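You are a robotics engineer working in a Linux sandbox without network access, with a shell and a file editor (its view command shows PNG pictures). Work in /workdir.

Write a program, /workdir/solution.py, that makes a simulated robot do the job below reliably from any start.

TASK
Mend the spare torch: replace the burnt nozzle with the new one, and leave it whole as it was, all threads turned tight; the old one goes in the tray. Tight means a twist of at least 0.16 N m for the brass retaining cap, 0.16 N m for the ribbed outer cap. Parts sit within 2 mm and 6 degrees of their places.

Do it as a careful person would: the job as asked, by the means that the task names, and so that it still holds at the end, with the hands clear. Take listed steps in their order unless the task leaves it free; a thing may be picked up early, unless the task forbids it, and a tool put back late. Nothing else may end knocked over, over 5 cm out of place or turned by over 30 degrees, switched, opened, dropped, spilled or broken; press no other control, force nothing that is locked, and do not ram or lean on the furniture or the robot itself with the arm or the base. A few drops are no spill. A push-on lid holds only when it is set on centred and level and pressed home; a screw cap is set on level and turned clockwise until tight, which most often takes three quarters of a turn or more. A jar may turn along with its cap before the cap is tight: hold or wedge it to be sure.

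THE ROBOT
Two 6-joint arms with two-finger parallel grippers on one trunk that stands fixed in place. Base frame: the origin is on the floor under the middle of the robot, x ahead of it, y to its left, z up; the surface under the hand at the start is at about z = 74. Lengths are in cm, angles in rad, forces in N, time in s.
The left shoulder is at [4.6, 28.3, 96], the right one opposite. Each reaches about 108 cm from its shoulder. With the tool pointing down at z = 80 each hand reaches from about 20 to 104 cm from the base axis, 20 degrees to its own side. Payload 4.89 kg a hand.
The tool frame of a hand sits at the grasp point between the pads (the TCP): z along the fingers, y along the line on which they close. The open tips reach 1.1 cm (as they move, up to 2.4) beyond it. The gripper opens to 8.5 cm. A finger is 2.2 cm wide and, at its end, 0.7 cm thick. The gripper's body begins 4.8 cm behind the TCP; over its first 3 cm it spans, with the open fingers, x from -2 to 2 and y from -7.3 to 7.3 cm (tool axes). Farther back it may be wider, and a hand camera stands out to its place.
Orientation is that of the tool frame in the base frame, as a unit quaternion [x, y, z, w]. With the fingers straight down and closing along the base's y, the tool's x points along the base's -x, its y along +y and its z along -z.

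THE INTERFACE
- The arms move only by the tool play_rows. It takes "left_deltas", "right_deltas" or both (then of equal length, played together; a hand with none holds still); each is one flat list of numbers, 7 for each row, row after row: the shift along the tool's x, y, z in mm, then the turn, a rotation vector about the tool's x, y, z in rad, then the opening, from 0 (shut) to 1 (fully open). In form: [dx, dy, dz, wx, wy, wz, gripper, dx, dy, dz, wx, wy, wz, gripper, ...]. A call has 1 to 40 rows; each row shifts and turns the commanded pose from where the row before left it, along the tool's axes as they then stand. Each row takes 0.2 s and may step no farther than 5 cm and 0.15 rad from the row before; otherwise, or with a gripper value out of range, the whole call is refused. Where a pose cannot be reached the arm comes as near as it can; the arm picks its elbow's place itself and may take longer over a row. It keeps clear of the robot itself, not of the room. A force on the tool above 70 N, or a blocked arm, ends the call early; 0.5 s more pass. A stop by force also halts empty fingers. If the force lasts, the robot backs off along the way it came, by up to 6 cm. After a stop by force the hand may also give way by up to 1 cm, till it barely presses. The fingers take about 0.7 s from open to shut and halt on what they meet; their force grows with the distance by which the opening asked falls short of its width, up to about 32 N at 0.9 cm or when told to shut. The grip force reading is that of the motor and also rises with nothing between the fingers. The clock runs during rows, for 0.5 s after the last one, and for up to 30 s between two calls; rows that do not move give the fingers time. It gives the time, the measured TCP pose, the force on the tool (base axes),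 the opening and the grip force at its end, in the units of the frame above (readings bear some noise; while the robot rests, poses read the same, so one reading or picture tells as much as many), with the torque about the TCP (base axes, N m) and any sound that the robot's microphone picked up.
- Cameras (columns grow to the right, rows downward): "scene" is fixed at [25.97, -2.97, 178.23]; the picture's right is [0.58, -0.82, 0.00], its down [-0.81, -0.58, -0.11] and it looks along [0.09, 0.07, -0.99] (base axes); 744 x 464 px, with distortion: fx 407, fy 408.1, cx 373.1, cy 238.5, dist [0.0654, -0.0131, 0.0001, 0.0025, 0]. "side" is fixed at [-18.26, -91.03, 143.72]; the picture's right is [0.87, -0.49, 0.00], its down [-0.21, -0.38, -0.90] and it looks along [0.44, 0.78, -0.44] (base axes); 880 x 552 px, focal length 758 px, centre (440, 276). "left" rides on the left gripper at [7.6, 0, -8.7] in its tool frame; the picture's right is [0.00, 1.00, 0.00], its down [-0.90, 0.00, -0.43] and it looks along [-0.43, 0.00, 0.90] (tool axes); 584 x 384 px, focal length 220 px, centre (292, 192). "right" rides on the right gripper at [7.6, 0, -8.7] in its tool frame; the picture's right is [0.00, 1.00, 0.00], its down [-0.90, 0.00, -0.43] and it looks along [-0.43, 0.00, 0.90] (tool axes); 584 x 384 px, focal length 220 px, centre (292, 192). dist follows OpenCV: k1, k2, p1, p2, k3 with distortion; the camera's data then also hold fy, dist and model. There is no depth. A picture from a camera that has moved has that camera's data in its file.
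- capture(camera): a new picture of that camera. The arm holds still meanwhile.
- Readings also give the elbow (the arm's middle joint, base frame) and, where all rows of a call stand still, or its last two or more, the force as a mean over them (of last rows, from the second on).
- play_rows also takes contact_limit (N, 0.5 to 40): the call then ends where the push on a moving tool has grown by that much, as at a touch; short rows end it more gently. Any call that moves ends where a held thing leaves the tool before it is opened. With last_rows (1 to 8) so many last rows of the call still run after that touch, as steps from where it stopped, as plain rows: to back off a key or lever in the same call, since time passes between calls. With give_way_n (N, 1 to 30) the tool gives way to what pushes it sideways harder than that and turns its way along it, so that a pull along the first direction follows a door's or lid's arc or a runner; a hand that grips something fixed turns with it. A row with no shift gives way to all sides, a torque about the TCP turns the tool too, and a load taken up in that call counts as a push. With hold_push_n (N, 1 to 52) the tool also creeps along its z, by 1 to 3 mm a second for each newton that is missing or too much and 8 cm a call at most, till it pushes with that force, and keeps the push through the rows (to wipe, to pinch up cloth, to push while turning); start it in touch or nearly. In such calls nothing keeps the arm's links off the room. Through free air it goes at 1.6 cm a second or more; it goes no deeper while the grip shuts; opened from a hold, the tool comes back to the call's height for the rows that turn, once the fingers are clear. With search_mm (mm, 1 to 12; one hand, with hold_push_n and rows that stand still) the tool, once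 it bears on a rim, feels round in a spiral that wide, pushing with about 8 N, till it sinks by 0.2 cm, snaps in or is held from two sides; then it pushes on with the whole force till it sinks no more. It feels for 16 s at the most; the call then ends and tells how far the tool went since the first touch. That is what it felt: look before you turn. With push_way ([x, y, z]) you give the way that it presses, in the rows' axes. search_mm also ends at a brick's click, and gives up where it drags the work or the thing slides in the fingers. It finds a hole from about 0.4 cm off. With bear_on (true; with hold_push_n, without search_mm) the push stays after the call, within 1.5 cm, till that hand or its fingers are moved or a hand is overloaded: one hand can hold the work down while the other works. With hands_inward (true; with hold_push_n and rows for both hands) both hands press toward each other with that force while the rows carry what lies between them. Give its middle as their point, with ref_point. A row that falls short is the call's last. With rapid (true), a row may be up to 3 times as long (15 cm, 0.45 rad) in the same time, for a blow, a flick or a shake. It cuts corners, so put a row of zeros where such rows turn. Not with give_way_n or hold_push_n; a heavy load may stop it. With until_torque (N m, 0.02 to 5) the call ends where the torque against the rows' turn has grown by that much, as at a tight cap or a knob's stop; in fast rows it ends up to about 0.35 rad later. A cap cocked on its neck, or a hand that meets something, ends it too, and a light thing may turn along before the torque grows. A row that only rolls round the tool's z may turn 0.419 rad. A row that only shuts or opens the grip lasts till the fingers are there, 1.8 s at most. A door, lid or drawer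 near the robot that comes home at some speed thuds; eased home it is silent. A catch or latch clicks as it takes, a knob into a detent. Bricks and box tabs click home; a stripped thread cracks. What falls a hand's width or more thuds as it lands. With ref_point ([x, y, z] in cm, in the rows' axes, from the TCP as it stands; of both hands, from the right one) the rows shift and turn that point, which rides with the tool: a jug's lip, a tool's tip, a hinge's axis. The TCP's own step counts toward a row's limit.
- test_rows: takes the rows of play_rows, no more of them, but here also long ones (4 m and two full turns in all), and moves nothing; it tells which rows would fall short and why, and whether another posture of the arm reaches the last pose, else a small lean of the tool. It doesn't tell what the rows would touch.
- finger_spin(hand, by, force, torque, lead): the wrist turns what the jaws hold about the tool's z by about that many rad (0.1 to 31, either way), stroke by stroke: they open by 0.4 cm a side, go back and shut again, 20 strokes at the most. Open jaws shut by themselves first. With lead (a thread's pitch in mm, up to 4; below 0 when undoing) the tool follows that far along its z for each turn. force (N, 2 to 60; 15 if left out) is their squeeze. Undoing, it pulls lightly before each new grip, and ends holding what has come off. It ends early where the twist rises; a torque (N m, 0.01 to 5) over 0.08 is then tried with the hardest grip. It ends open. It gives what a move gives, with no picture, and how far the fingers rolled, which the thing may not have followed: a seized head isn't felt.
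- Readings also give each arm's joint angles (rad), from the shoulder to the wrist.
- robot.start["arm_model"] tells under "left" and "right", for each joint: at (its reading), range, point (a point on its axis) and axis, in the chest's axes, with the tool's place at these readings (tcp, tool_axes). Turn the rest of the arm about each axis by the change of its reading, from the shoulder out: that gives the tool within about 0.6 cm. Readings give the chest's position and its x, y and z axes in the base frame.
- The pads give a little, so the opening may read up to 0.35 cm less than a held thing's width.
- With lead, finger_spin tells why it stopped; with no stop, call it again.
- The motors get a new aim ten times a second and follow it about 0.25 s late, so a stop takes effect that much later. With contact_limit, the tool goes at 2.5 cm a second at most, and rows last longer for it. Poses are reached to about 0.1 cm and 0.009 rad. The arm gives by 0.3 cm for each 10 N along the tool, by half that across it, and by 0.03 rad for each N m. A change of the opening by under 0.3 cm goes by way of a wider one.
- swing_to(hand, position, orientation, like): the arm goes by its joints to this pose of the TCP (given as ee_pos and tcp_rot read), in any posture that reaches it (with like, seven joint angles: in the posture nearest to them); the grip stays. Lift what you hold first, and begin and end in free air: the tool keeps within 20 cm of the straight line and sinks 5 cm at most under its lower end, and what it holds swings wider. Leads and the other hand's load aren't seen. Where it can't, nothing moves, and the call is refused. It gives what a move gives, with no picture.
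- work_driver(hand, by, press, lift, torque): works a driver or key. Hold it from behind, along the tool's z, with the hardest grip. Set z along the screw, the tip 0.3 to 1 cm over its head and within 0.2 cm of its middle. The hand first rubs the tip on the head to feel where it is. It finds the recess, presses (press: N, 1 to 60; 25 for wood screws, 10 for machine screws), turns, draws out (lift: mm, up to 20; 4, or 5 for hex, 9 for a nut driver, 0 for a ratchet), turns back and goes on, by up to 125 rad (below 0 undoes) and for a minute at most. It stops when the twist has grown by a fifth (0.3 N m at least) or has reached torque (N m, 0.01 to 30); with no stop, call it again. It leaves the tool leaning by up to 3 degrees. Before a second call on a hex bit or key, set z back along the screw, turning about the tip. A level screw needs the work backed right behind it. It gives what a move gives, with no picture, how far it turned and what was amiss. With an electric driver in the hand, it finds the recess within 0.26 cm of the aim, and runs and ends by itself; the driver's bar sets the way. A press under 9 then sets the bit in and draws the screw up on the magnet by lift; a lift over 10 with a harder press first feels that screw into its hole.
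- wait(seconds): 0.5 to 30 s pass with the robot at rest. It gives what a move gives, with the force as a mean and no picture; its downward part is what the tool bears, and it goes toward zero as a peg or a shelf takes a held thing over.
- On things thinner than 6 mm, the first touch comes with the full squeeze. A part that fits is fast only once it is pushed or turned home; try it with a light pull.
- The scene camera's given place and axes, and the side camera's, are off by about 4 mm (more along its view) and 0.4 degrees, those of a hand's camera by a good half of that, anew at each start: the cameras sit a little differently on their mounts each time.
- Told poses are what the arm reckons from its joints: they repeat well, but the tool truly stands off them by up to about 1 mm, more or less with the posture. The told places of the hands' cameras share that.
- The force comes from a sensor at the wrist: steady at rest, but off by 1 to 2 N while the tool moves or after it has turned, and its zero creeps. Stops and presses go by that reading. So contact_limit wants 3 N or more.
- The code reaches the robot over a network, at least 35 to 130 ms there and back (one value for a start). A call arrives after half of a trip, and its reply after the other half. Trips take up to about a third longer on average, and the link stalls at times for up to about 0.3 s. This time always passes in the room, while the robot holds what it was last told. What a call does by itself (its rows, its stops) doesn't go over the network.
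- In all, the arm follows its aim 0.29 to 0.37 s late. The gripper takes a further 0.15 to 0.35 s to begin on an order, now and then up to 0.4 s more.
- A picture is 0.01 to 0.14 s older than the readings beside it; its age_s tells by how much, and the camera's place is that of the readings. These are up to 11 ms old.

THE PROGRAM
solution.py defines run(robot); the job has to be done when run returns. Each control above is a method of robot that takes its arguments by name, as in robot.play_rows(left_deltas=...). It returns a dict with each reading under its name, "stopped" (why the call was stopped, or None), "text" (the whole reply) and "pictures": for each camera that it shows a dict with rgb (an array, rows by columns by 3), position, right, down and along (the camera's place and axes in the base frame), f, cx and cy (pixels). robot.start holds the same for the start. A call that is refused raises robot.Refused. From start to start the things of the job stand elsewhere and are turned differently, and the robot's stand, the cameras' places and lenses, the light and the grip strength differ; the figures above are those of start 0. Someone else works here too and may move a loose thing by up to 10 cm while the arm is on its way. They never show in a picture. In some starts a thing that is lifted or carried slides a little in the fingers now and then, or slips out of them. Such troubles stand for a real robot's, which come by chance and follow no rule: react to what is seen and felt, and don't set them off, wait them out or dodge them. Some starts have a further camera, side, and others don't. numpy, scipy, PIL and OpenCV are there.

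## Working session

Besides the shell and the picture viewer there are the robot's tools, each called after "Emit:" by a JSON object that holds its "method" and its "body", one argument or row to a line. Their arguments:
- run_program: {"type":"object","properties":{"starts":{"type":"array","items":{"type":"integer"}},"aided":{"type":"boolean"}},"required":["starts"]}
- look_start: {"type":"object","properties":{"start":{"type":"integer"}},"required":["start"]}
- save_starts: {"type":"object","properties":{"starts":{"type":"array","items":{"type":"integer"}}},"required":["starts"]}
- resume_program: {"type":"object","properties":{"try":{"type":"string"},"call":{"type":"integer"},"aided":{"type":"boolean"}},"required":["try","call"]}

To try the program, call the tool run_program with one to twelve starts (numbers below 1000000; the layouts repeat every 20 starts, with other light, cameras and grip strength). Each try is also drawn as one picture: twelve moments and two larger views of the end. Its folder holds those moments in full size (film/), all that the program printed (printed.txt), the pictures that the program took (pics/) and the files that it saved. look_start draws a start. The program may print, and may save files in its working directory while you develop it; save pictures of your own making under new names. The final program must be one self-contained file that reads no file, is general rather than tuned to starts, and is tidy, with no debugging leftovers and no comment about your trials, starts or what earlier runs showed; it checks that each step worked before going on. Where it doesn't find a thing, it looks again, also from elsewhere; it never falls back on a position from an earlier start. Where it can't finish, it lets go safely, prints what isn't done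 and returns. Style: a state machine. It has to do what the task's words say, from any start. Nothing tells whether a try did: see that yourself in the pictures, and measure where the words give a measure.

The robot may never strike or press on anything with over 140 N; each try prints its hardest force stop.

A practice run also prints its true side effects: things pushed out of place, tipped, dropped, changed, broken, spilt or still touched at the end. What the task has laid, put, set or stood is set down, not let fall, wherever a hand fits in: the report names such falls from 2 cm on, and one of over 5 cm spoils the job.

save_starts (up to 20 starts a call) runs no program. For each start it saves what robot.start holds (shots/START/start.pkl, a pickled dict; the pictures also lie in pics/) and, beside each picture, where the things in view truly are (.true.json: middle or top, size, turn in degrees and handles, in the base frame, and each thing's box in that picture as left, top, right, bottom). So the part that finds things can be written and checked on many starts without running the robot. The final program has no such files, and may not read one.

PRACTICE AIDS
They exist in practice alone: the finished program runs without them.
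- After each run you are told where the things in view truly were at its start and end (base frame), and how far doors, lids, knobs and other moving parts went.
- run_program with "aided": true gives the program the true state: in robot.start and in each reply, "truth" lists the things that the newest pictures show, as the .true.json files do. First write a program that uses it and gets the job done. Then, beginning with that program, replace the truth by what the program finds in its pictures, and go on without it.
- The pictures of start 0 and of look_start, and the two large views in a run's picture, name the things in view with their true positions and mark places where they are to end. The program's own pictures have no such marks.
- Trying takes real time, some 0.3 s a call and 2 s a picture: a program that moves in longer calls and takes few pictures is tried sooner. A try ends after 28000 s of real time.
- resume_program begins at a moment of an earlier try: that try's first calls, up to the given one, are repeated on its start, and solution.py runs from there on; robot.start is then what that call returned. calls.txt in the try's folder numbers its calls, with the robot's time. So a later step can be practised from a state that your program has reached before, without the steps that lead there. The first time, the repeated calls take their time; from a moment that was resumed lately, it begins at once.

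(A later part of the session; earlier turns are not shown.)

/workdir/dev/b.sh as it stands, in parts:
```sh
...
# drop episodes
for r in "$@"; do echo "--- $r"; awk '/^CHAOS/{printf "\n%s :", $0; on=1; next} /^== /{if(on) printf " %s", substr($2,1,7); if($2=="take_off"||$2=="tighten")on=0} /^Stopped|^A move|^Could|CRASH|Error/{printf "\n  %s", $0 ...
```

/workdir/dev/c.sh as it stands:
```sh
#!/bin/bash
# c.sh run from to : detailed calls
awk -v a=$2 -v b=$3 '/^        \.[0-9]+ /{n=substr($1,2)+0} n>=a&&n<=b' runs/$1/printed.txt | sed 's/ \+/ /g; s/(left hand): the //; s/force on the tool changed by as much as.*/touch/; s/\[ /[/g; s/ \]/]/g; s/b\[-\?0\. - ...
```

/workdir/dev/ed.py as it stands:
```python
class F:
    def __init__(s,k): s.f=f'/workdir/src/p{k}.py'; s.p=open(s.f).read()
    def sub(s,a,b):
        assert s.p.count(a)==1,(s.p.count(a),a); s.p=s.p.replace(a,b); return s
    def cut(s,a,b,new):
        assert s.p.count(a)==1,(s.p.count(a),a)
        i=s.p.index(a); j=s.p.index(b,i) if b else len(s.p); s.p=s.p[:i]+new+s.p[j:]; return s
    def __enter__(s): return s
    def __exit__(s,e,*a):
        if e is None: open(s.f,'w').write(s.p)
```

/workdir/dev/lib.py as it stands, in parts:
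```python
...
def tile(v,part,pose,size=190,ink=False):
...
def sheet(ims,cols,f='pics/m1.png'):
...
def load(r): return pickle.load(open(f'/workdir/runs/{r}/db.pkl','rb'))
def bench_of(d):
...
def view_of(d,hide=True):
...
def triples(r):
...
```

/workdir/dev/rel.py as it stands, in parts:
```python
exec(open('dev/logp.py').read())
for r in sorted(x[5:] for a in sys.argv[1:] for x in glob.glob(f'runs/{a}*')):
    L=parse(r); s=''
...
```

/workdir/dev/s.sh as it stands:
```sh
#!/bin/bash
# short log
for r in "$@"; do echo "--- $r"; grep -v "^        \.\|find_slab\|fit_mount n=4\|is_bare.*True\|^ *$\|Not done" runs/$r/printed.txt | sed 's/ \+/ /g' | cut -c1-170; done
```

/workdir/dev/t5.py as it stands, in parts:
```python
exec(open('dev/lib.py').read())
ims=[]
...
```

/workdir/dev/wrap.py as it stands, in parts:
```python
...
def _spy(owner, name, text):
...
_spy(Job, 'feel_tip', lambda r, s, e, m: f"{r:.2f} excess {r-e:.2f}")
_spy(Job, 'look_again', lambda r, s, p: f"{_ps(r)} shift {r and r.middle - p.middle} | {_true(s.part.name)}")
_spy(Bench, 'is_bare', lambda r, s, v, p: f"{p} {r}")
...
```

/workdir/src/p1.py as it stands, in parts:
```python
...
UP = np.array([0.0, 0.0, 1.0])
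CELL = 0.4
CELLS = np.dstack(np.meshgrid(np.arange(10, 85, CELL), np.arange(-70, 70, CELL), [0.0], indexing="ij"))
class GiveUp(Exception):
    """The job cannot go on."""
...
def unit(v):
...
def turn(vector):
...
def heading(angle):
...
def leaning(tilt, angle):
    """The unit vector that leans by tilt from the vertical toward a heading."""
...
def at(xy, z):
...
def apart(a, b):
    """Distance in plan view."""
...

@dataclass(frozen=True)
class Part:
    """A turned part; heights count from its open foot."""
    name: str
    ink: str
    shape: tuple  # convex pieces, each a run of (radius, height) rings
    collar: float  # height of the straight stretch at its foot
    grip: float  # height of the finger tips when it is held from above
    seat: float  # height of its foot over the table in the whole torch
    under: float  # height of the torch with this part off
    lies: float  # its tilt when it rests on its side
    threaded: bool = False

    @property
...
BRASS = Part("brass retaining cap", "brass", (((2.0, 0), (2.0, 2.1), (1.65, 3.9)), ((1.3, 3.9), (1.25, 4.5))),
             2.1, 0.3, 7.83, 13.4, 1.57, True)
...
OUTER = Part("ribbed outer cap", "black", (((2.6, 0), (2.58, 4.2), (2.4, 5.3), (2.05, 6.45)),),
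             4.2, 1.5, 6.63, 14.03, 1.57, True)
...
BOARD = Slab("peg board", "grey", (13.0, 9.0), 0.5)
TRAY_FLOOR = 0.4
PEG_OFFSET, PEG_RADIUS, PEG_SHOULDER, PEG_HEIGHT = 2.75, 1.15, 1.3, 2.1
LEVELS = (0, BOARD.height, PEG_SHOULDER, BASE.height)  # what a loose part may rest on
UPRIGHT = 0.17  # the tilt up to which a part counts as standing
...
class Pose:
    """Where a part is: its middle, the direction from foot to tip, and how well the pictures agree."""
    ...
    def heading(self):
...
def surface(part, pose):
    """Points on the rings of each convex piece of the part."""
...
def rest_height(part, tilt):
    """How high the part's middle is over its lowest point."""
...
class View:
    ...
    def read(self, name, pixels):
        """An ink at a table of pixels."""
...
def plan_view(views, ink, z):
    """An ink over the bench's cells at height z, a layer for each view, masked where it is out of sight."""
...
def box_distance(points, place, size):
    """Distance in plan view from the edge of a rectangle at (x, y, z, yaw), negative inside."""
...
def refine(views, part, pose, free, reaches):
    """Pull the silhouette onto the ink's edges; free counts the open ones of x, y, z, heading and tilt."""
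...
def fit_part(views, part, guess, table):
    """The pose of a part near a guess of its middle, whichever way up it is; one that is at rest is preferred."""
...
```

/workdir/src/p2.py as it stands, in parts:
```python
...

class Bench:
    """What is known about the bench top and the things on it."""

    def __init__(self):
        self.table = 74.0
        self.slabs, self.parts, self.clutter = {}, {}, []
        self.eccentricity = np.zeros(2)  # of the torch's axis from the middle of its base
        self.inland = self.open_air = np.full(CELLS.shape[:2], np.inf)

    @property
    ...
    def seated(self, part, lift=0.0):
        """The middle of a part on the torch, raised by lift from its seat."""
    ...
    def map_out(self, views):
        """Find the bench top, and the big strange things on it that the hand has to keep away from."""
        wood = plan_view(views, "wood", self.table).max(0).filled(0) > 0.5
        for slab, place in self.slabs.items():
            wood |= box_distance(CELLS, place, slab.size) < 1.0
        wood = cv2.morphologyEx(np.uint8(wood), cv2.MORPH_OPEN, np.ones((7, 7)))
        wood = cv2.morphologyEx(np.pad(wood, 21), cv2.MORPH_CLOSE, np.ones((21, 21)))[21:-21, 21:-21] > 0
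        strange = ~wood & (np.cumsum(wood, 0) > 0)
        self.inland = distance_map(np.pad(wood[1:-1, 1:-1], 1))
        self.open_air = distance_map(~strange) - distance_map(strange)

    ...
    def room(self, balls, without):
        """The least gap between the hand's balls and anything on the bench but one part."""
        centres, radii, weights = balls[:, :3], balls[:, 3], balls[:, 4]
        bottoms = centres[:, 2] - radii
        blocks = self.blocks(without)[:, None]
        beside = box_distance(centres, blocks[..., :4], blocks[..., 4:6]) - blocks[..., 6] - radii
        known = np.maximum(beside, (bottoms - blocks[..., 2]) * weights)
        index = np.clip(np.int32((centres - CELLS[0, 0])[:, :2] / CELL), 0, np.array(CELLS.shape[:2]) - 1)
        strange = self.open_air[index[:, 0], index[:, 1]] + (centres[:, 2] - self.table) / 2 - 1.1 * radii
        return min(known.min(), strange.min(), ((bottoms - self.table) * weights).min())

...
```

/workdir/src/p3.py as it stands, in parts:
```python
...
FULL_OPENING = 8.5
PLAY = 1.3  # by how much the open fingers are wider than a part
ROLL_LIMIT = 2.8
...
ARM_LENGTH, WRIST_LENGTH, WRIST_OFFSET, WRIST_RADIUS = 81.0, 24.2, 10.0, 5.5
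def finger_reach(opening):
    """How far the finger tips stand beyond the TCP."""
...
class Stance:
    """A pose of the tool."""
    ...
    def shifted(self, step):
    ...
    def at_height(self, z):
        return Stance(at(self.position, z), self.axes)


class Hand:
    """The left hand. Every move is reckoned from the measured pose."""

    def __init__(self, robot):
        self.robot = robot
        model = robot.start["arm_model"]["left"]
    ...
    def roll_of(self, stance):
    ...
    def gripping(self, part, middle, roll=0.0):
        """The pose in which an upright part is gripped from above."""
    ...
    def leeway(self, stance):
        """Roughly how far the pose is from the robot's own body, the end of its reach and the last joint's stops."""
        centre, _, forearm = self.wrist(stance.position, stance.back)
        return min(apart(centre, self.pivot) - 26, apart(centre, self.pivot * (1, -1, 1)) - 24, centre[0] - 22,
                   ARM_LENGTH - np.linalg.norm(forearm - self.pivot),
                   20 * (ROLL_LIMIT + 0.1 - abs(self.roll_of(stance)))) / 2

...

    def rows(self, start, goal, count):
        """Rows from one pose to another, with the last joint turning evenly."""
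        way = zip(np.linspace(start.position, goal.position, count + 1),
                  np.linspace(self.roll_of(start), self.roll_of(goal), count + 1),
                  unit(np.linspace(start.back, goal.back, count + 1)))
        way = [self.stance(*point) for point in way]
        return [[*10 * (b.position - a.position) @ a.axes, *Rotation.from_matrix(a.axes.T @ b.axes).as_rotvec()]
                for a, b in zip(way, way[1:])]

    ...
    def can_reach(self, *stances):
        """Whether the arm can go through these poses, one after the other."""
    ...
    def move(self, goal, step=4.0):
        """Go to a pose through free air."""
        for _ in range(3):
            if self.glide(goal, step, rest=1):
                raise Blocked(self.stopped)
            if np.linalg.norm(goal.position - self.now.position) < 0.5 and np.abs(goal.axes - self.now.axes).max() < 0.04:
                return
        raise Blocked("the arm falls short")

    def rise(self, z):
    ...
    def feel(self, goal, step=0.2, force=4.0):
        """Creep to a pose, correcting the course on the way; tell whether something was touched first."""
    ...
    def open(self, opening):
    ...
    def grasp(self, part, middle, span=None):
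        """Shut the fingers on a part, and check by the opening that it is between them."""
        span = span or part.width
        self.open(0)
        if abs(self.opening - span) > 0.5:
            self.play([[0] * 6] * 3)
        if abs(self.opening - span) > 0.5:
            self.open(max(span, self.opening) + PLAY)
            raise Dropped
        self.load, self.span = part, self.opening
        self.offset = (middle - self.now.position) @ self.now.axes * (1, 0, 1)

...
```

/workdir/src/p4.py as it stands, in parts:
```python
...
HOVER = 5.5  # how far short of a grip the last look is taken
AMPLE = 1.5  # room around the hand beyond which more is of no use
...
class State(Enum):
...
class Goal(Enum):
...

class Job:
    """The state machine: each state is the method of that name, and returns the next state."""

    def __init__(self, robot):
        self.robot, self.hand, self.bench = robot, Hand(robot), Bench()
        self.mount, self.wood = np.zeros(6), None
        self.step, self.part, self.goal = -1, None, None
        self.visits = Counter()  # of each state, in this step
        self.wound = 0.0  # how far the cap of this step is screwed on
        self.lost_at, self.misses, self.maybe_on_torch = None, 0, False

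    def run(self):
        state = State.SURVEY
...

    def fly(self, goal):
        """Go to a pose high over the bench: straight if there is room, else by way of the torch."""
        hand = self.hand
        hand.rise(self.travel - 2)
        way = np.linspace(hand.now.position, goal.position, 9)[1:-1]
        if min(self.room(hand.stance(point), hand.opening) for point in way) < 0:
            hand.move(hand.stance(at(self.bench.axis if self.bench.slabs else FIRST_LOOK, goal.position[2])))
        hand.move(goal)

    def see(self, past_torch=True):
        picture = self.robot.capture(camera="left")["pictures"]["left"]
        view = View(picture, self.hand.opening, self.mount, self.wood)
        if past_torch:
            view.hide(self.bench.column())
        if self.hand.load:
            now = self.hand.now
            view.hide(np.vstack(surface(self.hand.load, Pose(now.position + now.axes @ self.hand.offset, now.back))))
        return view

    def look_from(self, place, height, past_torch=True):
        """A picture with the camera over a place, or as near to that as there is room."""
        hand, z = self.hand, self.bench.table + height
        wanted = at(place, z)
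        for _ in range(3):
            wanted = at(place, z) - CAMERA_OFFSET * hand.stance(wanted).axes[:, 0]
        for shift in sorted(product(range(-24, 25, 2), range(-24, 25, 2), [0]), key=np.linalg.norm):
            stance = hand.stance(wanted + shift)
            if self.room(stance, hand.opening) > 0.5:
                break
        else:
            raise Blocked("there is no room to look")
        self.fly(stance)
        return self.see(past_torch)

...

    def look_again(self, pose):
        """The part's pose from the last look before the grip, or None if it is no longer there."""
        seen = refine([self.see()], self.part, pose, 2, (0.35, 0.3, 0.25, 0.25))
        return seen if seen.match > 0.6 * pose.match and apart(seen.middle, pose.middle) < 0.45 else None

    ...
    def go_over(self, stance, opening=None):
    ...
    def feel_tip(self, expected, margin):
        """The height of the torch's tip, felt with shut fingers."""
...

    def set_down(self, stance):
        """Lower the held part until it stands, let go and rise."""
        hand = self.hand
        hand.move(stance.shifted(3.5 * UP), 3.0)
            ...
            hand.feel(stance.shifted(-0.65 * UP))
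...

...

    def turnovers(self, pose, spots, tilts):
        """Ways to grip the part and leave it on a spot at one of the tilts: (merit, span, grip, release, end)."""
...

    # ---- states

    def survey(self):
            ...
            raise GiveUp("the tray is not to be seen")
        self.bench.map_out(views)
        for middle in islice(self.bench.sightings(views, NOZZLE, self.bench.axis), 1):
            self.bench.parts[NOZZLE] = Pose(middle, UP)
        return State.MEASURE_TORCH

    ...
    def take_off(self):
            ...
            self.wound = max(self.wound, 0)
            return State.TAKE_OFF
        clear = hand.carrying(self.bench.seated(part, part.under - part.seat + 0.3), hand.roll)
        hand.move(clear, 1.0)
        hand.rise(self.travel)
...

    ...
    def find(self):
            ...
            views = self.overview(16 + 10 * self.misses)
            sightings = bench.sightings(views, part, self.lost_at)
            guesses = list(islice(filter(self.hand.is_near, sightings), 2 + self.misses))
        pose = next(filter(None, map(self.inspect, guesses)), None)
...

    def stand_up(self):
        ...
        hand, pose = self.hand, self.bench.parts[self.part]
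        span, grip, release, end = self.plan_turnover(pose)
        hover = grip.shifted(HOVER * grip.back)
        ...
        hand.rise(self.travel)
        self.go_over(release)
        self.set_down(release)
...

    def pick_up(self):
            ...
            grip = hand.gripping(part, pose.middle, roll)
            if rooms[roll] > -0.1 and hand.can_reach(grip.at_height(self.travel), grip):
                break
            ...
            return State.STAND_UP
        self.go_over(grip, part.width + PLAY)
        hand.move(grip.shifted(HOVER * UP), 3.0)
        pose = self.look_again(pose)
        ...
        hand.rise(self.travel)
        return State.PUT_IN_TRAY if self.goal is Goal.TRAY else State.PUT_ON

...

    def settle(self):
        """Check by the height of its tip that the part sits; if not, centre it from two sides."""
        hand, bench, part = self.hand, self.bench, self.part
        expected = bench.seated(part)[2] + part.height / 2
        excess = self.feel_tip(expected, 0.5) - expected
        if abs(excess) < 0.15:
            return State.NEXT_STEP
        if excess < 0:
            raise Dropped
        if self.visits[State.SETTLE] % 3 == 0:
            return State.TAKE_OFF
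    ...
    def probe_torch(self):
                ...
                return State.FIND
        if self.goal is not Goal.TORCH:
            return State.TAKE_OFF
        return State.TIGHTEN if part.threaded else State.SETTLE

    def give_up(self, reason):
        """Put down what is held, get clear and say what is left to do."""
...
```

```bash
cd /workdir && dev/c.sh 017_start18 340 354 120; dev/c.sh 017_start2 92 110 110 | grep -v "find_slab\|con"; dev/c.sh 017_start2 215 219 110| grep -v find_slab; dev/c.sh 017_start5 696 711 110| grep -v find_slab; python - <<'E'
import pickle,cv2
DB=pickle.load(open('runs/017_start18/db.pkl','rb')); print(DB[3]['truth']['torch leaflet'])
a=cv2.imread('start0/pics/000_side.png'); import glob
f=sorted(glob.glob('runs/017_start18/film/*'));print(f[-4:])
b=cv2.imread(f[-1]); b=cv2.resize(b,None,fx=400/b.shape[0],fy=400/b.shape[0])
cv2.imwrite('pics/m1.png',cv2.hconcat([cv2.resize(a[150:450,330:680],(466,400)),b]))
E
```

```text
 .340 t544.7 n10 p[52.68 19.09 106.01] q7 -0.00 op 8.51 F[1.7 -1.1 0.5] Mz -0.07 part [58.5 25.2 75.] t110 
 .342 t546.7 n5 p[37.36 18.37 105.98] q7 -0.01 op 8.51 F[1.2 -0.4 0.6] Mz -0.05 part [58.5 25.2 75.] t110 
 find_slab torch n=4 [43.1 4.61 76.38 0.] 0.85
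 find_slab tray n=4 [45.15 -9.43 76.78 3.06] 0.96
 find_slab peg board n=4 [40.89 28.67 74.48 -0.07] 0.99
 .344 t549.5 n7 p[43.61 36.67 91.99] q7 -0.00 op 8.51 F[0.5 -0.7 0.3] Mz -0.05 part [58.5 25.2 75.] t110 
 .346 t551.5 n5 p[49.8 49.28 91.92] q7 0.00 op 8.51 F[0.6 -0.2 0.2] Mz -0.02 part [58.5 25.2 75.] t110 
 .348 t553.8 n7 p[54.55 28.13 92.07] q7 0.00 op 8.51 F[1.4 -0.1 0.1] Mz -0.05 part [58.5 25.2 75.] t110 
 find_slab tray n=3 None False
 find_slab peg board n=3 [40.97 28.61 74.48 -0.07] 0.96
 .350 t555.5 n2 p[56.85 26.04 91.92] b[0. -0.01] q7 -0.00 op 8.51 F[0.7 0.1 -0.3] Mz -0.06 part [58.5 25.2 75.] t110 
 .352 t557.5 n5 p[66.12 36.06 91.97] b[-0. 0.01] q7 0.00 op 8.51 F[0.8 -0.3 0.] Mz -0.04 part [58.5 25.2 75.] t110 
 !! moved torch leaflet [64.5, 3.3, 87.3] -> [62.4, -10.6, 87.3] tilt 0
 .354 t559.8 n7 p[61.12 15.42 92.01] b[0. -0.01] q7 0.00 op 8.51 F[1.8 -0.3 0.4] Mz -0.04 part [58.5 25. 75.] t110 
 .93 t150.8 n11 p[50.72 -23.06 91.79] q7 0.00 op 8.53 F[5.4 9.4 -8.4] Mz 0.1 part [51.1 -24. 76.5] t90 
 .95 t152.7 n5 p[64.05 -22.59 92.01] q7 0.00 op 8.53 F[5.1 9.9 -8.2] Mz 0.1 part [51.1 -24. 76.5] t90 
 .97 t154.9 n6 p[49.92 -34.38 91.97] q7 0.00 op 8.53 F[6.3 10.3 -8.1] Mz 0.11 part [51.1 -24. 76.5] t90 
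 fit_part ribbed outer cap: [51.23 -23.92 76.57] tilt 90 head 153 match 0.72 | true [51.1 -24. 76.5] t90
== stand_up [ribbed outer cap] t=154.9 call 98
 plan_turnover span 5.2 lean [0. 0.] room 0.56 -> [39.6 24.4 78.06] tilt 30 head -177 lean [0.87 0.04] room 1.
 .101 t157.7 n1 p[49.91 -34.38 91.97] q7 0.00 op 6.51 F[5.9 10. -8.1] Mz 0.11 part [51.1 -24. 76.5] t90 
 .102 t159.3 n4 p[51.22 -23.94 93.94] q7 0.33 op 6.51 F[4.3 8.8 -6.7] Mz 0.08 part [51.1 -24. 76.5] t90 
 .103 t161.1 n5 p[51.24 -23.93 82.87] q7 0.33 op 6.51 F[4.5 8. -6.6] Mz 0.09 part [51.1 -24. 76.5] t90 
 look_again [51.1 -23.89 76.57] tilt 90 head 153 match 0.85 shift [-0.12 0.03 0.] | true [51.1 -24. 76.5] t90
 .107 t168.0 n1 p[51.22 -23.92 77.36] q7 0.33 op 4.99 F[0. -0.3 0.2] Mz 0.01 part [51.1 -23.9 76.5] t90 
 .108 t170.5 n8 p[51.2 -23.89 93.89] b[-0. -0.01] q7 0.33 op 4.99 F[0.4 0. -0.7] Mz -0.02 part [51.1 -23.9 93.
 .109 t174.1 n14 p[40.44 24.49 93.83] b[0.87 0.04] q7 0.04 op 4.99 F[-5.2 -1.1 2.1] Mz -0.22 part [39.7 24.4 9
 !! moved torch leaflet [65.4, 1.4, 87.3] -> [65.8, 0.5, 87.3] tilt 0
 .110 t175.9 n5 p[40.32 24.45 81.98] b[0.87 0.04] q7 0.05 op 4.99 F[-4.6 -1. 2.2] Mz -0.21 part [39.5 24.4 81.
 .215 t351.6 n5 p[31.17 6.58 105.94] q7 0.01 op 8.53 F[4.4 8.9 -7.9] Mz 0.11 part [52.3 4.6 75.9] t102 
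 .217 t354.5 n7 p[50.21 5.83 91.92] q7 -0.00 op 8.53 F[3. 8.3 -7.5] Mz 0.1 part [52.3 4.6 75.9] t102 
 !! moved torch leaflet [65.8, 0.5, 87.3] -> [66.2, 0.7, 87.3] tilt 0
 .219 t356.2 n4 p[60.71 11.25 92.] q7 0.00 op 8.53 F[3.3 6.7 -7.6] Mz 0.1 part [52.3 4.6 75.9] t102 
 .697 t1106.1 n5 p[36.83 12.83 105.89] q7 0.00 op 8.5 F[0.7 1.2 -0.4] Mz -0.02 part [-11.3 -116.7 2.6] t90 
 .699 t1109.9 n12 p[43.14 50.96 91.84] q7 0.00 op 8.5 F[-0.7 -1.3 -0.1] Mz 0.02 part [-11.3 -116.7 2.6] t90 
 .701 t1111.8 n5 p[44.43 65.02 91.93] q7 0.00 op 8.5 F[-0.8 -2. 0.2] Mz 0.02 part [-11.3 -116.7 2.6] t90 
 .703 t1114.0 n7 p[56.55 47.09 91.96] q7 0.00 op 8.5 F[-0.8 0.1 0.1] Mz -0.01 part [-11.3 -116.7 2.6] t90 
 .705 t1116.2 n5 p[70.14 52.43 91.88] q7 -0.00 op 8.5 F[-0.5 -0.4 -0.5] Mz 0.01 part [-11.3 -116.7 2.6] t90 
 .707 t1118.1 n5 p[74.86 64.92 92.08] q7 0.00 op 8.5 F[-0.7 -1.2 -0.1] Mz 0.0 part [-11.3 -116.7 2.6] t90 
 .709 t1120.4 n7 p[82.12 46.13 91.92] q7 -0.00 op 8.5 F[-0.4 -0.3 0.2] Mz -0.01 part [-11.3 -116.7 2.6] t90 
== probe_torch [ribbed outer cap] t=1120.4 call 710
 !! moved torch leaflet [63.2, 1.1, 87.3] -> [47.2, -8.9, 90.2] tilt 40
 !! moved nozzle peg board [41.7, 21.8, 75.0] -> [39.7, 21.2, 75.0] tilt 0
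 .711 t1124.8 n16 p[49.21 -3.92 93.79] b[-0. -0.01] q7 0.01 op 8.47 F[1.1 3.3 -0.5] Mz 0.04 part [-11.3 -116.7
{'name': 'torch leaflet', 'centre': [64.5, 3.3, 87.3], 'size': [42.0, 19.3, 26.5], 'yaw': -91.0, 'tilt': 0, 'foot_top_z': [74.0, 100.5]}
['runs/017_start18/film/08_268s.png', 'runs/017_start18/film/09_372s.png', 'runs/017_start18/film/10_462s.png', 'runs/017_start18/film/11_563s.png']
```

View /workdir/pics/m1.png

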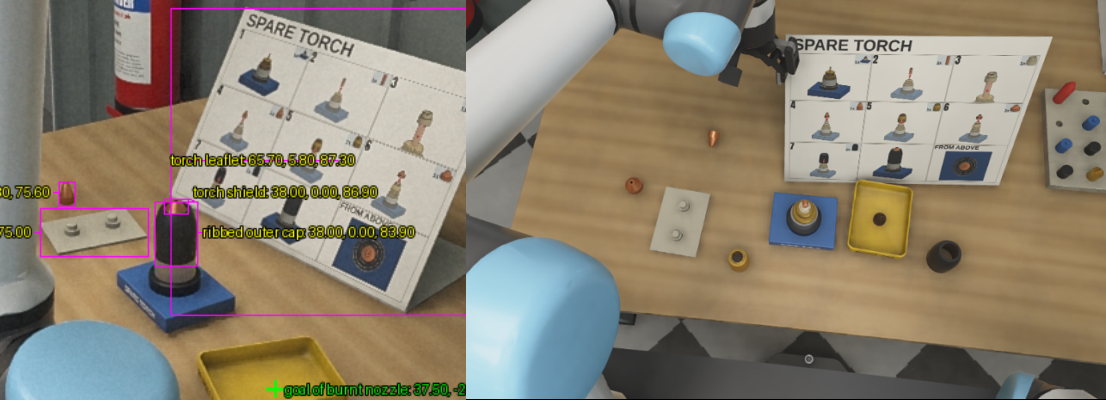

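```bash
cd /workdir && cat > dev/t6.py <<'E'
exec(open('dev/lib.py').read())
ims=[]
for r in sorted(x[5:] for a in sys.argv[1:] for x in glob.glob(f'runs/{a}*')):
    DB=load(r); B=bench_of(DB[16]); V=[view_of(dict(d,slabs=DB[16]['slabs'])) for d in DB[1:5]]; B.map_out(V)
    im=np.uint8(np.dstack([(B.open_air<=0)*170,np.clip(B.inland*8,0,160),(B.inland>0)*90]))
    t=DB[4]['truth']['torch leaflet']; e=box_distance(CELLS,np.r_[t['centre'],np.radians(t['yaw'])],t['size'][:2]); im[abs(e)<0.3]=255
    im=cv2.resize(np.ascontiguousarray(im[::-1,::-1]),None,fx=0.7,fy=0.7,interpolation=cv2.INTER_AREA); cv2.putText(im,r[9:],(3,125),0,0.4,(255,255,255),1); ims.append(im)
sheet(ims,5)
E
python dev/t6.py 016 017
```

```text
(no output)
```

View /workdir/pics/m1.png

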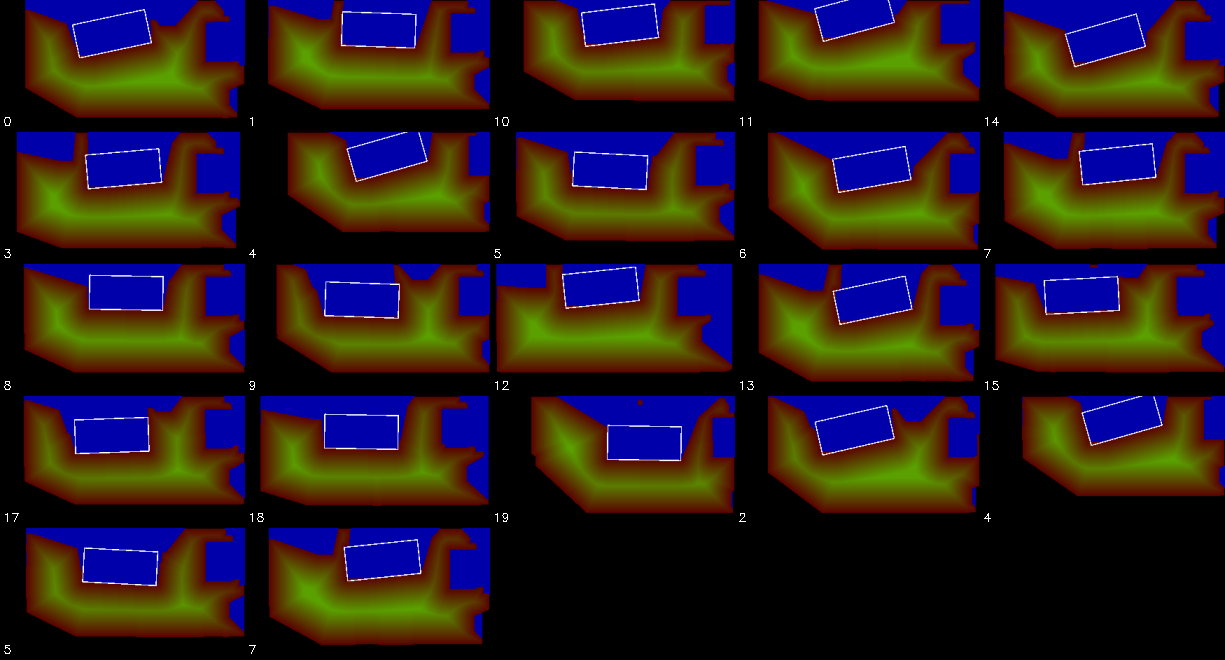

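```bash
cd /workdir && python - <<'E'
exec(open('dev/ed.py').read())
with F(2) as f:
    f.sub('''class Bench:
''','''def look_up(cells, points):
    index = np.clip(np.int32((points - CELLS[0, 0])[:, :2] / CELL + 0.5), 0, np.array(cells.shape) - 1)
    return cells[index[:, 0], index[:, 1]]


class Bench:
''')
    f.sub('''        self.inland = self.open_air = np.full(CELLS.shape[:2], np.inf)
''','''        self.inland = np.zeros(CELLS.shape[:2])  # how far each cell lies within the free bench top
        self.open_air = np.full(CELLS.shape[:2], np.inf)  # how far it is from the big strange things
''')
    f.sub('''        wood = plan_view(views, "wood", self.table).max(0).filled(0) > 0.5
''','''        wood = (plan_view(views, "wood", self.table).max(0).filled(0) > 0.5) | (self.inland > 0)
''')
    f.cut('''        index = np.clip(np.int32((centres - CELLS''','''        return min(known.min()''','''        # Strange things are taken to be like the leaflet: tall, with upright sides and a front that leans back.
        heights = centres[:, 2] - self.table
        before_front = look_up(self.open_air, centres - np.outer(heights, (0.62, 0, 0))) - 0.15 * heights
        strange = np.max([look_up(self.open_air, centres), before_front, heights - LEAFLET_HEIGHT], 0) - radii - 0.4
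''')
with F(1) as f:
    f.sub('TRAY_FLOOR = 0.4\n','TRAY_FLOOR = 0.4\nLEAFLET_HEIGHT = 27.5\n')
with F(3) as f:
    f.sub('''        return Stance(at(self.position, z), self.axes)
''','''        return Stance(at(self.position, z), self.axes)

    def turned(self, rotation, pivot):
        return Stance(pivot + rotation @ (self.position - pivot), rotation @ self.axes)

    def resembles(self, other, distance, angle):
        return np.linalg.norm(self.position - other.position) < distance and np.abs(self.axes - other.axes).max() < angle
''')
    f.cut('''    def rows(self, start, goal, count):''','''        return [[*10''','''    def way(self, start, goal, count):
        """The poses along a straight move of count steps, with the last joint turning evenly."""
        return list(map(self.stance, np.linspace(start.position, goal.position, count + 1),
                        np.linspace(self.roll_of(start), self.roll_of(goal), count + 1),
                        unit(np.linspace(start.back, goal.back, count + 1))))

    def rows(self, start, goal, count):
        way = self.way(start, goal, count)
''')
    f.sub('''            if np.linalg.norm(goal.position - self.now.position) < 0.5 and np.abs(goal.axes - self.now.axes).max() < 0.04:''','''            if self.now.resembles(goal, 0.5, 0.04):''')
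    f.cut('''        span = span or part.width
''','''        self.load, self.span = part, self.opening
        self.offset''','''        least = 0.7 * min(part.width, part.height) if span else part.width - 0.5
        most = (span or part.width) + 0.5
        self.open(0)
        if self.opening > most:
            self.play([[0] * 6] * 3)
        if not least < self.opening < most:
            self.open(max(most, self.opening) + PLAY)
            raise Dropped
''')
    f.sub('''        """Shut the fingers on a part, and check by the opening that it is between them."""''','''        """Shut the fingers on a part and check that it is between them; span is its breadth in an odd grip."""''')
with F(4) as f:
    f.cut('''    def fly(self, goal):''','''    def see(self''','''    def fly(self, goal):
        """Go to a pose high over the bench: straight if there is room, else upright along the bench's near side."""
        hand = self.hand
        hand.rise(self.travel - 2)
        routes = [[hand.now, goal]]
        for lane in (np.inf, 44.0, 34.0):
            turnings = [hand.stance(np.minimum(end.position, (lane, np.inf, np.inf)), hand.roll_of(end)) for end in routes[0]]
            routes.append([hand.now, *turnings, goal])

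        def room(route):
            stances = [stance for a, b in zip(route, route[1:]) for stance in hand.way(a, b, 12)]
            return min(0.4, *(self.room(stance, hand.opening) for stance in stances))

        for stance in max(routes, key=room)[1:]:
            hand.move(stance)

''')
    f.sub('''class Job:
''','''@dataclass
class Turnover:
    """A way to take a part up and tip it."""
    merit: float
    span: float
    opening: float
    grip: Stance
    even: Stance  # the same grip, turned about the part's axis till both fingers are at one height
    tipping: np.ndarray


class Job:
''')
    f.cut('    def turnovers','    # ---- states','''    # ---- planning odd grips

    def turnovers(self, pose, ways, tilt, cost):
        """Ways to tip the part to a tilt, with the fingers closing across one of the headings."""
        part = self.part
        pinch = min(part.collar - 0.15, part.height / 2) - part.height / 2
        waist = pose.middle + pinch * pose.axis
        for way, side, lean in product(ways, (1, -1), np.arange(-4, 8) * 0.15):
            level, back = heading(way + np.pi / 2), leaning(lean, way)
            end_lean = abs(pose.tilt - tilt - lean)
            deepest = min(1.3, *((rest_height(part, t) + pinch * np.cos(t) - 0.17 - 1.1 * np.sin(a)) / np.cos(a)
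                                 for t, a in ((pose.tilt, abs(lean)), (tilt, end_lean))))
            breadth = (np.vstack(surface(part, pose)) - waist) @ level
            span = np.ptp(breadth)
            if end_lean > 1.15 or deepest < 0.25 or span > FULL_OPENING - PLAY:
                continue
            axes = np.column_stack([np.cross(back, side * level), side * level, -back])
            options = []
            for bank, depth, play in product((0, 0.3, -0.3, 0.6, -0.6), (deepest, min(deepest, 0.35)), (PLAY, PLAY / 2)):
                even = Stance(waist + (breadth.max() - span / 2) * level + (finger_reach(span) - depth) * back, axes)
                grip = even.turned(turn(bank * pose.axis), waist)
                room = min(self.room(grip, span, span + play), self.room(grip.shifted(HOVER * grip.back), span + play))
                merit = (room + 4 * min(room, 0.3) + 2 * min(depth, 0.6) + 1.2 * play - abs(bank)
                         - 0.3 * (lean ** 2 + end_lean ** 2) - cost)
                if room > -0.4:
                    options.append(Turnover(merit, span, span + play, grip, even, turn((tilt - pose.tilt) * level)))
                if room == AMPLE:
                    break
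            yield from sorted(options, key=lambda option: -option.merit)[:2]

    def releases(self, pose, turnover, spots):
        """Ways to leave the tipped part on one of the spots: (merit, the tool's pose, the part's pose)."""
        for (rank, spot), swing in product(enumerate(spots), np.arange(12) * np.pi / 6):
            motion = turn(swing * UP) @ turnover.tipping
            end = Pose(spot, motion @ pose.axis)
            end.middle = at(spot, self.bench.table + rest_height(self.part, end.tilt))
            release = turnover.even.turned(motion, pose.middle).shifted(end.middle - pose.middle)
            room = min(self.room(stance, turnover.span, turnover.span + PLAY)
                       for stance in (release, release.at_height(self.travel)))
            if room > 0.6:
                if end.tilt > 0.6:  # the next grip will come at a slant, from the side of the tip
                    slant = leaning(0.8, end.heading)
                    room += 2 * self.room(self.hand.stance(end.middle + 4 * slant, 0, slant), 0)
                yield room - 0.05 * rank - 0.02 * abs(self.hand.roll_of(release)), release, end

    def plan_turnover(self, pose):
        """The best way within reach to stand the part up, else to lay it down handier, else just to move it."""
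        hand, part = self.hand, self.part
        spots = list(islice(self.bench.spots(part, hand.pivot), 5))
        any_way = pose.heading + np.arange(12) * np.pi / 6
        ways = any_way if np.sin(pose.tilt) < UPRIGHT else [pose.heading]
        aims = ((ways, 0, 0), (ways, 0.35, 0.25), (ways, 0.52, 0.7), (ways, part.lies, 3), (any_way, pose.tilt, 3.7))
        turnovers = sorted((way for aim in aims for way in self.turnovers(pose, *aim)), key=lambda way: -way.merit)
        for turnover in islice((way for way in turnovers if self.is_untried(way.grip)), 60):
            over = turnover.grip.shifted(HOVER * turnover.grip.back).at_height(self.travel)
            if self.room(over, turnover.opening) < 0:
                continue
            for _, release, end in sorted(self.releases(pose, turnover, spots), key=lambda way: -way[0])[:9:3]:
                if not hand.can_reach(over, turnover.grip):
                    self.bad_grips.append(turnover.grip)
                    break
                if hand.can_reach(over, release.at_height(self.travel), release):
                    return turnover, release, end
        raise GiveUp(f"there is no way to grip the {part.name}")

    def is_untried(self, grip):
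        return not any(grip.resembles(other, 0.7, 0.12) for other in self.bad_grips)

''')
    f.sub('''        self.lost_at, self.misses, self.maybe_on_torch = None, 0, False
''','''        self.lost_at, self.misses, self.maybe_on_torch = None, 0, False
        self.bad_grips = []
''')
    f.cut('''        span, grip, release, end = self.plan_turnover(pose)''','''        self.go_over(release)''','''        turnover, release, end = self.plan_turnover(pose)
        if self.hover(turnover.grip, turnover.opening) is None or not self.take(turnover.grip, pose, turnover.span):
            return State.FIND
''')
    f.cut('''        self.go_over(grip, part.width + PLAY)
''','''        return State.PUT_IN_TRAY if self.goal is Goal.TRAY else State.PUT_ON''','''        pose = self.hover(grip, part.width + PLAY)
        if pose is None or not self.take(hand.gripping(part, pose.middle, roll), pose):
            return State.FIND
''')
    f.sub('''            if rooms[roll] > -0.1 and hand.can_reach''','''            if rooms[roll] > -0.1 and self.is_untried(grip) and hand.can_reach''')
    f.sub('''    def set_down(self, stance):''','''    def hover(self, grip, opening):
        """Stop short of a grip on the bench for a last look; tell the part's pose, or None if it is gone."""
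        stance = grip.shifted(HOVER * grip.back)
        self.go_over(stance, opening)
        self.hand.move(stance, 3.0)
        return self.look_again(self.bench.parts[self.part])

    def take(self, grip, pose, span=None):
        """Go on to the grip and lift the part; tell False if the fingers meet something first."""
        hand = self.hand
        before = hand.now
        if hand.feel(grip, 0.4, 5.0) and not hand.now.resembles(grip, 0.4, 0.1):
            self.bad_grips.append(grip)
            hand.move(before)
            return False
        hand.grasp(self.part, pose.middle, span)
        del self.bench.parts[self.part]
        hand.rise(self.travel)
        return True

    def set_down(self, stance):''')
    f.sub('''    def look_again(self, pose):
        """The part's pose from the last look before the grip, or None if it is no longer there."""
        seen = refine([self.see()], self.part''','''    def look_again(self, pose, past_torch=True):
        """The part's pose from a look between the open fingers, or None if it is not as expected."""
        seen = refine([self.see(past_torch)], self.part''')
    f.cut('''    def settle(self):''','''        if excess < 0:''','''    def settle(self):
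        """Check by eye and by the height of its tip that the part sits; if not, centre it from two sides."""
        hand, bench, part = self.hand, self.bench, self.part
        hand.rise(hand.gripping(part, bench.seated(part)).position[2] + HOVER)
        centred = self.look_again(Pose(bench.seated(part), UP), past_torch=False)
        expected = bench.seated(part)[2] + part.height / 2
        excess = self.feel_tip(expected, 0.5) - expected
        if centred and abs(excess) < 0.15:
            return State.NEXT_STEP
''')
    f.sub('        if excess < 0:\n','        if excess < -0.3:\n')
    f.sub('''        if self.goal is not Goal.TORCH:
            return State.TAKE_OFF
        return State.TIGHTEN if part.threaded else State.SETTLE

    def give_up''','''        return State.TAKE_OFF

    def give_up''')
    f.sub('''            sightings = bench.sightings(views, part, self.lost_at)
''','''            bench.map_out(views)
            sightings = bench.sightings(views, part, self.lost_at)
''')
E
sed -i '$d' dev/wrap.py; cat >> dev/wrap.py <<'E'
_spy(Job, 'plan_turnover', lambda r, s, p: f"merit {r[0].merit:.1f} span {r[0].span:.1f}/{r[0].opening:.1f} lean {r[0].grip.back[:2]} room {s.room(r[0].grip, r[0].span, r[0].opening):.2f} -> {r[2].middle[:2]} tilt {np.degrees(r[2].tilt):.0f} head {np.degrees(r[2].heading):.0f} lean {r[1].back[:2]}")
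E
sed -i "s/_spy(Job, 'look_again', lambda r, s, p:/_spy(Job, 'look_again', lambda r, s, p, **k:/" dev/wrap.py
cat > dev/t7.py <<'E'
exec(open('dev/lib.py').read())
class R:
    Refused=KeyError; start=pickle.load(open('shots/0/start.pkl','rb'))
    def test_rows(s,**k): return {'text':''}
for a in sys.argv[1:]:
    r,k=(a.split(':')+['-1'])[:2]; DB=load(r); i,part,V,c,tilt,B=list(triples(r))[int(k)]
    B.map_out([view_of(dict(d,slabs=DB[16]['slabs'])) for d in DB[1:5]])
    J=Job(R()); J.bench=B; J.part=part; p=fit_part(V,part,c,B.table); t0=time.time()
    try: t,rel,end=J.plan_turnover(p); print(a,part.name[:6],p.middle,f'tilt {np.degrees(p.tilt):.0f}/{tilt} m{p.match:.2f}',f"merit {t.merit:.1f} span {t.span:.1f}/{t.opening:.1f} lean {t.grip.back[:2]} room {J.room(t.grip,t.span,t.opening):.2f} -> tilt {np.degrees(end.tilt):.0f} {time.time()-t0:.1f}s")
    except GiveUp as e: print(a,p.middle,np.degrees([p.tilt,p.heading]),e,time.time()-t0)
E
python dev/t7.py 017_start15 017_start17 017_start18 017_start2 017_start7 016_start4 016_start4:0 016_start6:0 016_start1:0 016_start3:0; dev/s.sh 017_start5 | sed -n '/CHAOS brass/,/stand_up/p;/CHAOS ribbed outer cap from . \?3/,/take_off/p' | grep -v "^==\|^The" | cut -c1-150 | sed 's/ribbed outer cap//; s/brass retaining cap//'
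```

```text
017_start15 torch  [40.3  -2.52 75.08] tilt 132/129 m0.88 merit 0.8 span 3.2/4.5 lean [ 0.13 -0.04] room 0.81 -> tilt 132 3.3s
017_start17 ribbed [ 39.51 -29.28  76.51] tilt 90/90 m0.72 merit 4.1 span 5.2/6.5 lean [-0.2   0.26] room 1.50 -> tilt 20 1.6s
017_start18 [58.62 25.05 74.95] [110.01 175.09] there is no way to grip the new nozzle 2.6506242752075195
017_start2 ribbed [19.2  -7.86 76.57] tilt 90/90 m0.58 merit 4.1 span 5.2/6.5 lean [ 0.26 -0.14] room 1.50 -> tilt 30 1.2s
017_start7 brass  [19.94 14.43 75.91] tilt 90/90 m0.90 merit 4.1 span 4.0/5.3 lean [ 0.2  -0.26] room 1.50 -> tilt 20 2.6s
016_start4 new no [ 57.39 -27.98  74.94] tilt 110/110 m0.93 merit 4.4 span 2.4/3.7 lean [-0.29 -0.02] room 1.50 -> tilt 30 1.8s
016_start4:0 new no [41.36 10.87 75.65] tilt 69/71 m0.89 merit 4.1 span 2.4/3.7 lean [-0.15 -0.02] room 0.54 -> tilt 20 3.6s
016_start6:0 new no [27.87 18.97 74.96] tilt 110/110 m0.92 merit 2.5 span 2.4/3.7 lean [-0. -0.] room 1.50 -> tilt 110 2.3s
016_start1:0 new no [42.17 13.08 74.93] tilt 110/110 m0.92 merit 3.1 span 2.4/3.7 lean [ 0.39 -0.1 ] room 0.98 -> tilt 30 1.7s
016_start3:0 new no [40.45 21.67 74.93] tilt 110/110 m0.92 merit 3.1 span 2.4/3.7 lean [-0.35 -0.21] room 0.98 -> tilt 30 1.6s
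CHAOS  from [ 3.25 -3.45] -> [ 6.47 -8.34 2.5 ] tilt 91 call 81
 fit_part : [49.38 -8.21 76.53] tilt 90 head -145 match 0.74 | true [49.4 -8.3 76.5] t91
 plan_turnover span 6.45 lean [0. 0.] room 0.24 -> [45.2 35.2 76.53] tilt 90 head 95 lean [-0. -0.] room 1.50
 look_again [49.32 -8.24 76.53] tilt 90 head -145 match 0.70 shift [-0.06 -0.04 0. ] | true [49.4 -8.3 76.5] t91
 !! moved  [49.4, -8.3, 76.5] -> [50.0, -7.9, 76.9] tilt 102
 !! moved  [45.2, 34.5, 76.7] -> [45.1, 34.1, 76.7] tilt 100
 !! moved  [45.1, 34.1, 76.7] -> [45.2, 33.1, 76.6] tilt 90
 fit_part : [45.11 33.14 76.53] tilt 90 head 99 match 0.78 | true [45.2 33.1 76.6] t90
 plan_turnover span 5.2 lean [-0.1 0.67] room 1.50 -> [45.2 35.2 77.15] tilt 0 head -90 lean [0.72 0.11] room 1.50
 look_again None shift None | true [45.2 33.1 76.6] t90
 fit_part : [45.17 33.06 76.53] tilt 90 head 97 match 0.81 | true [45.2 33.1 76.6] t90
 plan_turnover span 5.2 lean [-0.08 0.68] room 1.50 -> [45.2 35.2 77.15] tilt 0 head -105 lean [0.73 0.08] room 1.50
 look_again None shift None | true [45.2 33.1 76.6] t90
 fit_part : [45.15 33.05 76.53] tilt 90 head 97 match 0.81 | true [45.2 33.1 76.6] t90
 plan_turnover span 5.2 lean [-0.08 0.68] room 1.50 -> [45.2 35.2 77.15] tilt 0 head -140 lean [0.73 0.08] room 1.50
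 look_again [45.15 33.3 76.53] tilt 90 head 97 match 0.51 shift [-0.01 0.24 0. ] | true [45.2 33.1 76.6] t90
 fit_part : [45.16 35.17 77.15] tilt 0 head 0 match 0.80 | true [45.2 35.2 77.2] t0
CHAOS  from [-1.5 10.34] -> [-0.92 22.16 2.5 ] tilt 103 call 494
 fit_part : [41.98 22.58 76.68] tilt 0 head 0 match 0.83 | true [42. 22.2 76.5] t103
 look_again [42.09 22.73 76.68] tilt 0 head 0 match 0.74 shift [0.11 0.15 0. ] | true [42. 22.2 76.5] t103
 !! moved  [42.0, 22.2, 76.5] -> [42.3, 22.7, 76.5] tilt 90
 fit_part : [42.23 22.77 76.43] tilt 90 head -86 match 0.84 | true [42.3 22.7 76.5] t90
```

```bash
cd /workdir && python - <<'E'
exec(open('dev/ed.py').read())
with F(2) as f: f.sub('0) - radii - 0.4','0) - 1.25 * radii + 0.8')
with F(4) as f:
    f.sub('if self.room(stance, hand.opening) > 0.5:','if self.room(stance, hand.opening) > 1.2:').sub('return min(0.4, *(self.room','return min(1.0, *(self.room')
    f.sub('if self.room(over, turnover.opening) < 0:','if self.room(over, turnover.opening) < 0.5:')
with F(3) as f: f.sub('''        return min(apart(centre, self.pivot) - 26, apart(centre, self.pivot * (1, -1, 1)) - 24, centre[0] - 22,
                   ARM_LENGTH - np.linalg.norm(forearm - self.pivot),
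                   20 * (ROLL_LIMIT + 0.1 - abs(self.roll_of(stance)))) / 2''','''        return min(apart(centre, self.pivot) - 26, apart(centre, self.pivot * (1, -1, 1)) - 24, centre[0] - 22,
                   ARM_LENGTH - np.linalg.norm(forearm - self.pivot), 10 * (ROLL_LIMIT + 0.1 - abs(self.roll_of(stance))))''')
E
cat > dev/t8.py <<'E'
exec(open('dev/lib.py').read())
ims=[];n=0;keep=[]
for r in sorted(x[5:] for a in sys.argv[1:] for x in glob.glob(f'runs/{a}*')):
    for i,part,V,c,tilt,B in triples(r):
        if tilt<5 and (part not in (BRASS,OUTER) and abs(c[2]-B.table-part.height/2)<0.45): continue
        p=fit_part(V,part,at(c+[0.3,-0.3,0],B.table+min(part.radius,part.height/2)),B.table); n+=1
        if abs(np.degrees(p.tilt)-tilt)>14 or abs(p.middle[2]-c[2])>0.25 or p.match<0.66:
            print(r,i,f'{part.name[:6]} err',p.middle-c,f'tilt {np.degrees(p.tilt):.0f}/{tilt} m {p.match:.2f}',flush=True)
            ims+=[tile(v,part,p,160) for v in V]+[tile(v,part,p,160,ink=True) for v in V]
print(n); sheet(ims[:42],6)
E
python dev/t8.py 017;python dev/t7.py 017_start18
```

```text
017_start17 93 ribbed err [ 0.05  0.24 -0.3 ] tilt 90/90 m 0.72
017_start2 100 ribbed err [ 0.01 -0.4   0.1 ] tilt 90/90 m 0.58
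017_start5 105 brass  err [0.04 0.02 0.25] tilt 0/103 m 0.83
60
017_start18 new no [58.62 25.05 74.95] tilt 110/110 m0.84 merit -3.7 span 3.5/4.8 lean [0.14 0.39] room -0.33 -> tilt 110 2.9s
```

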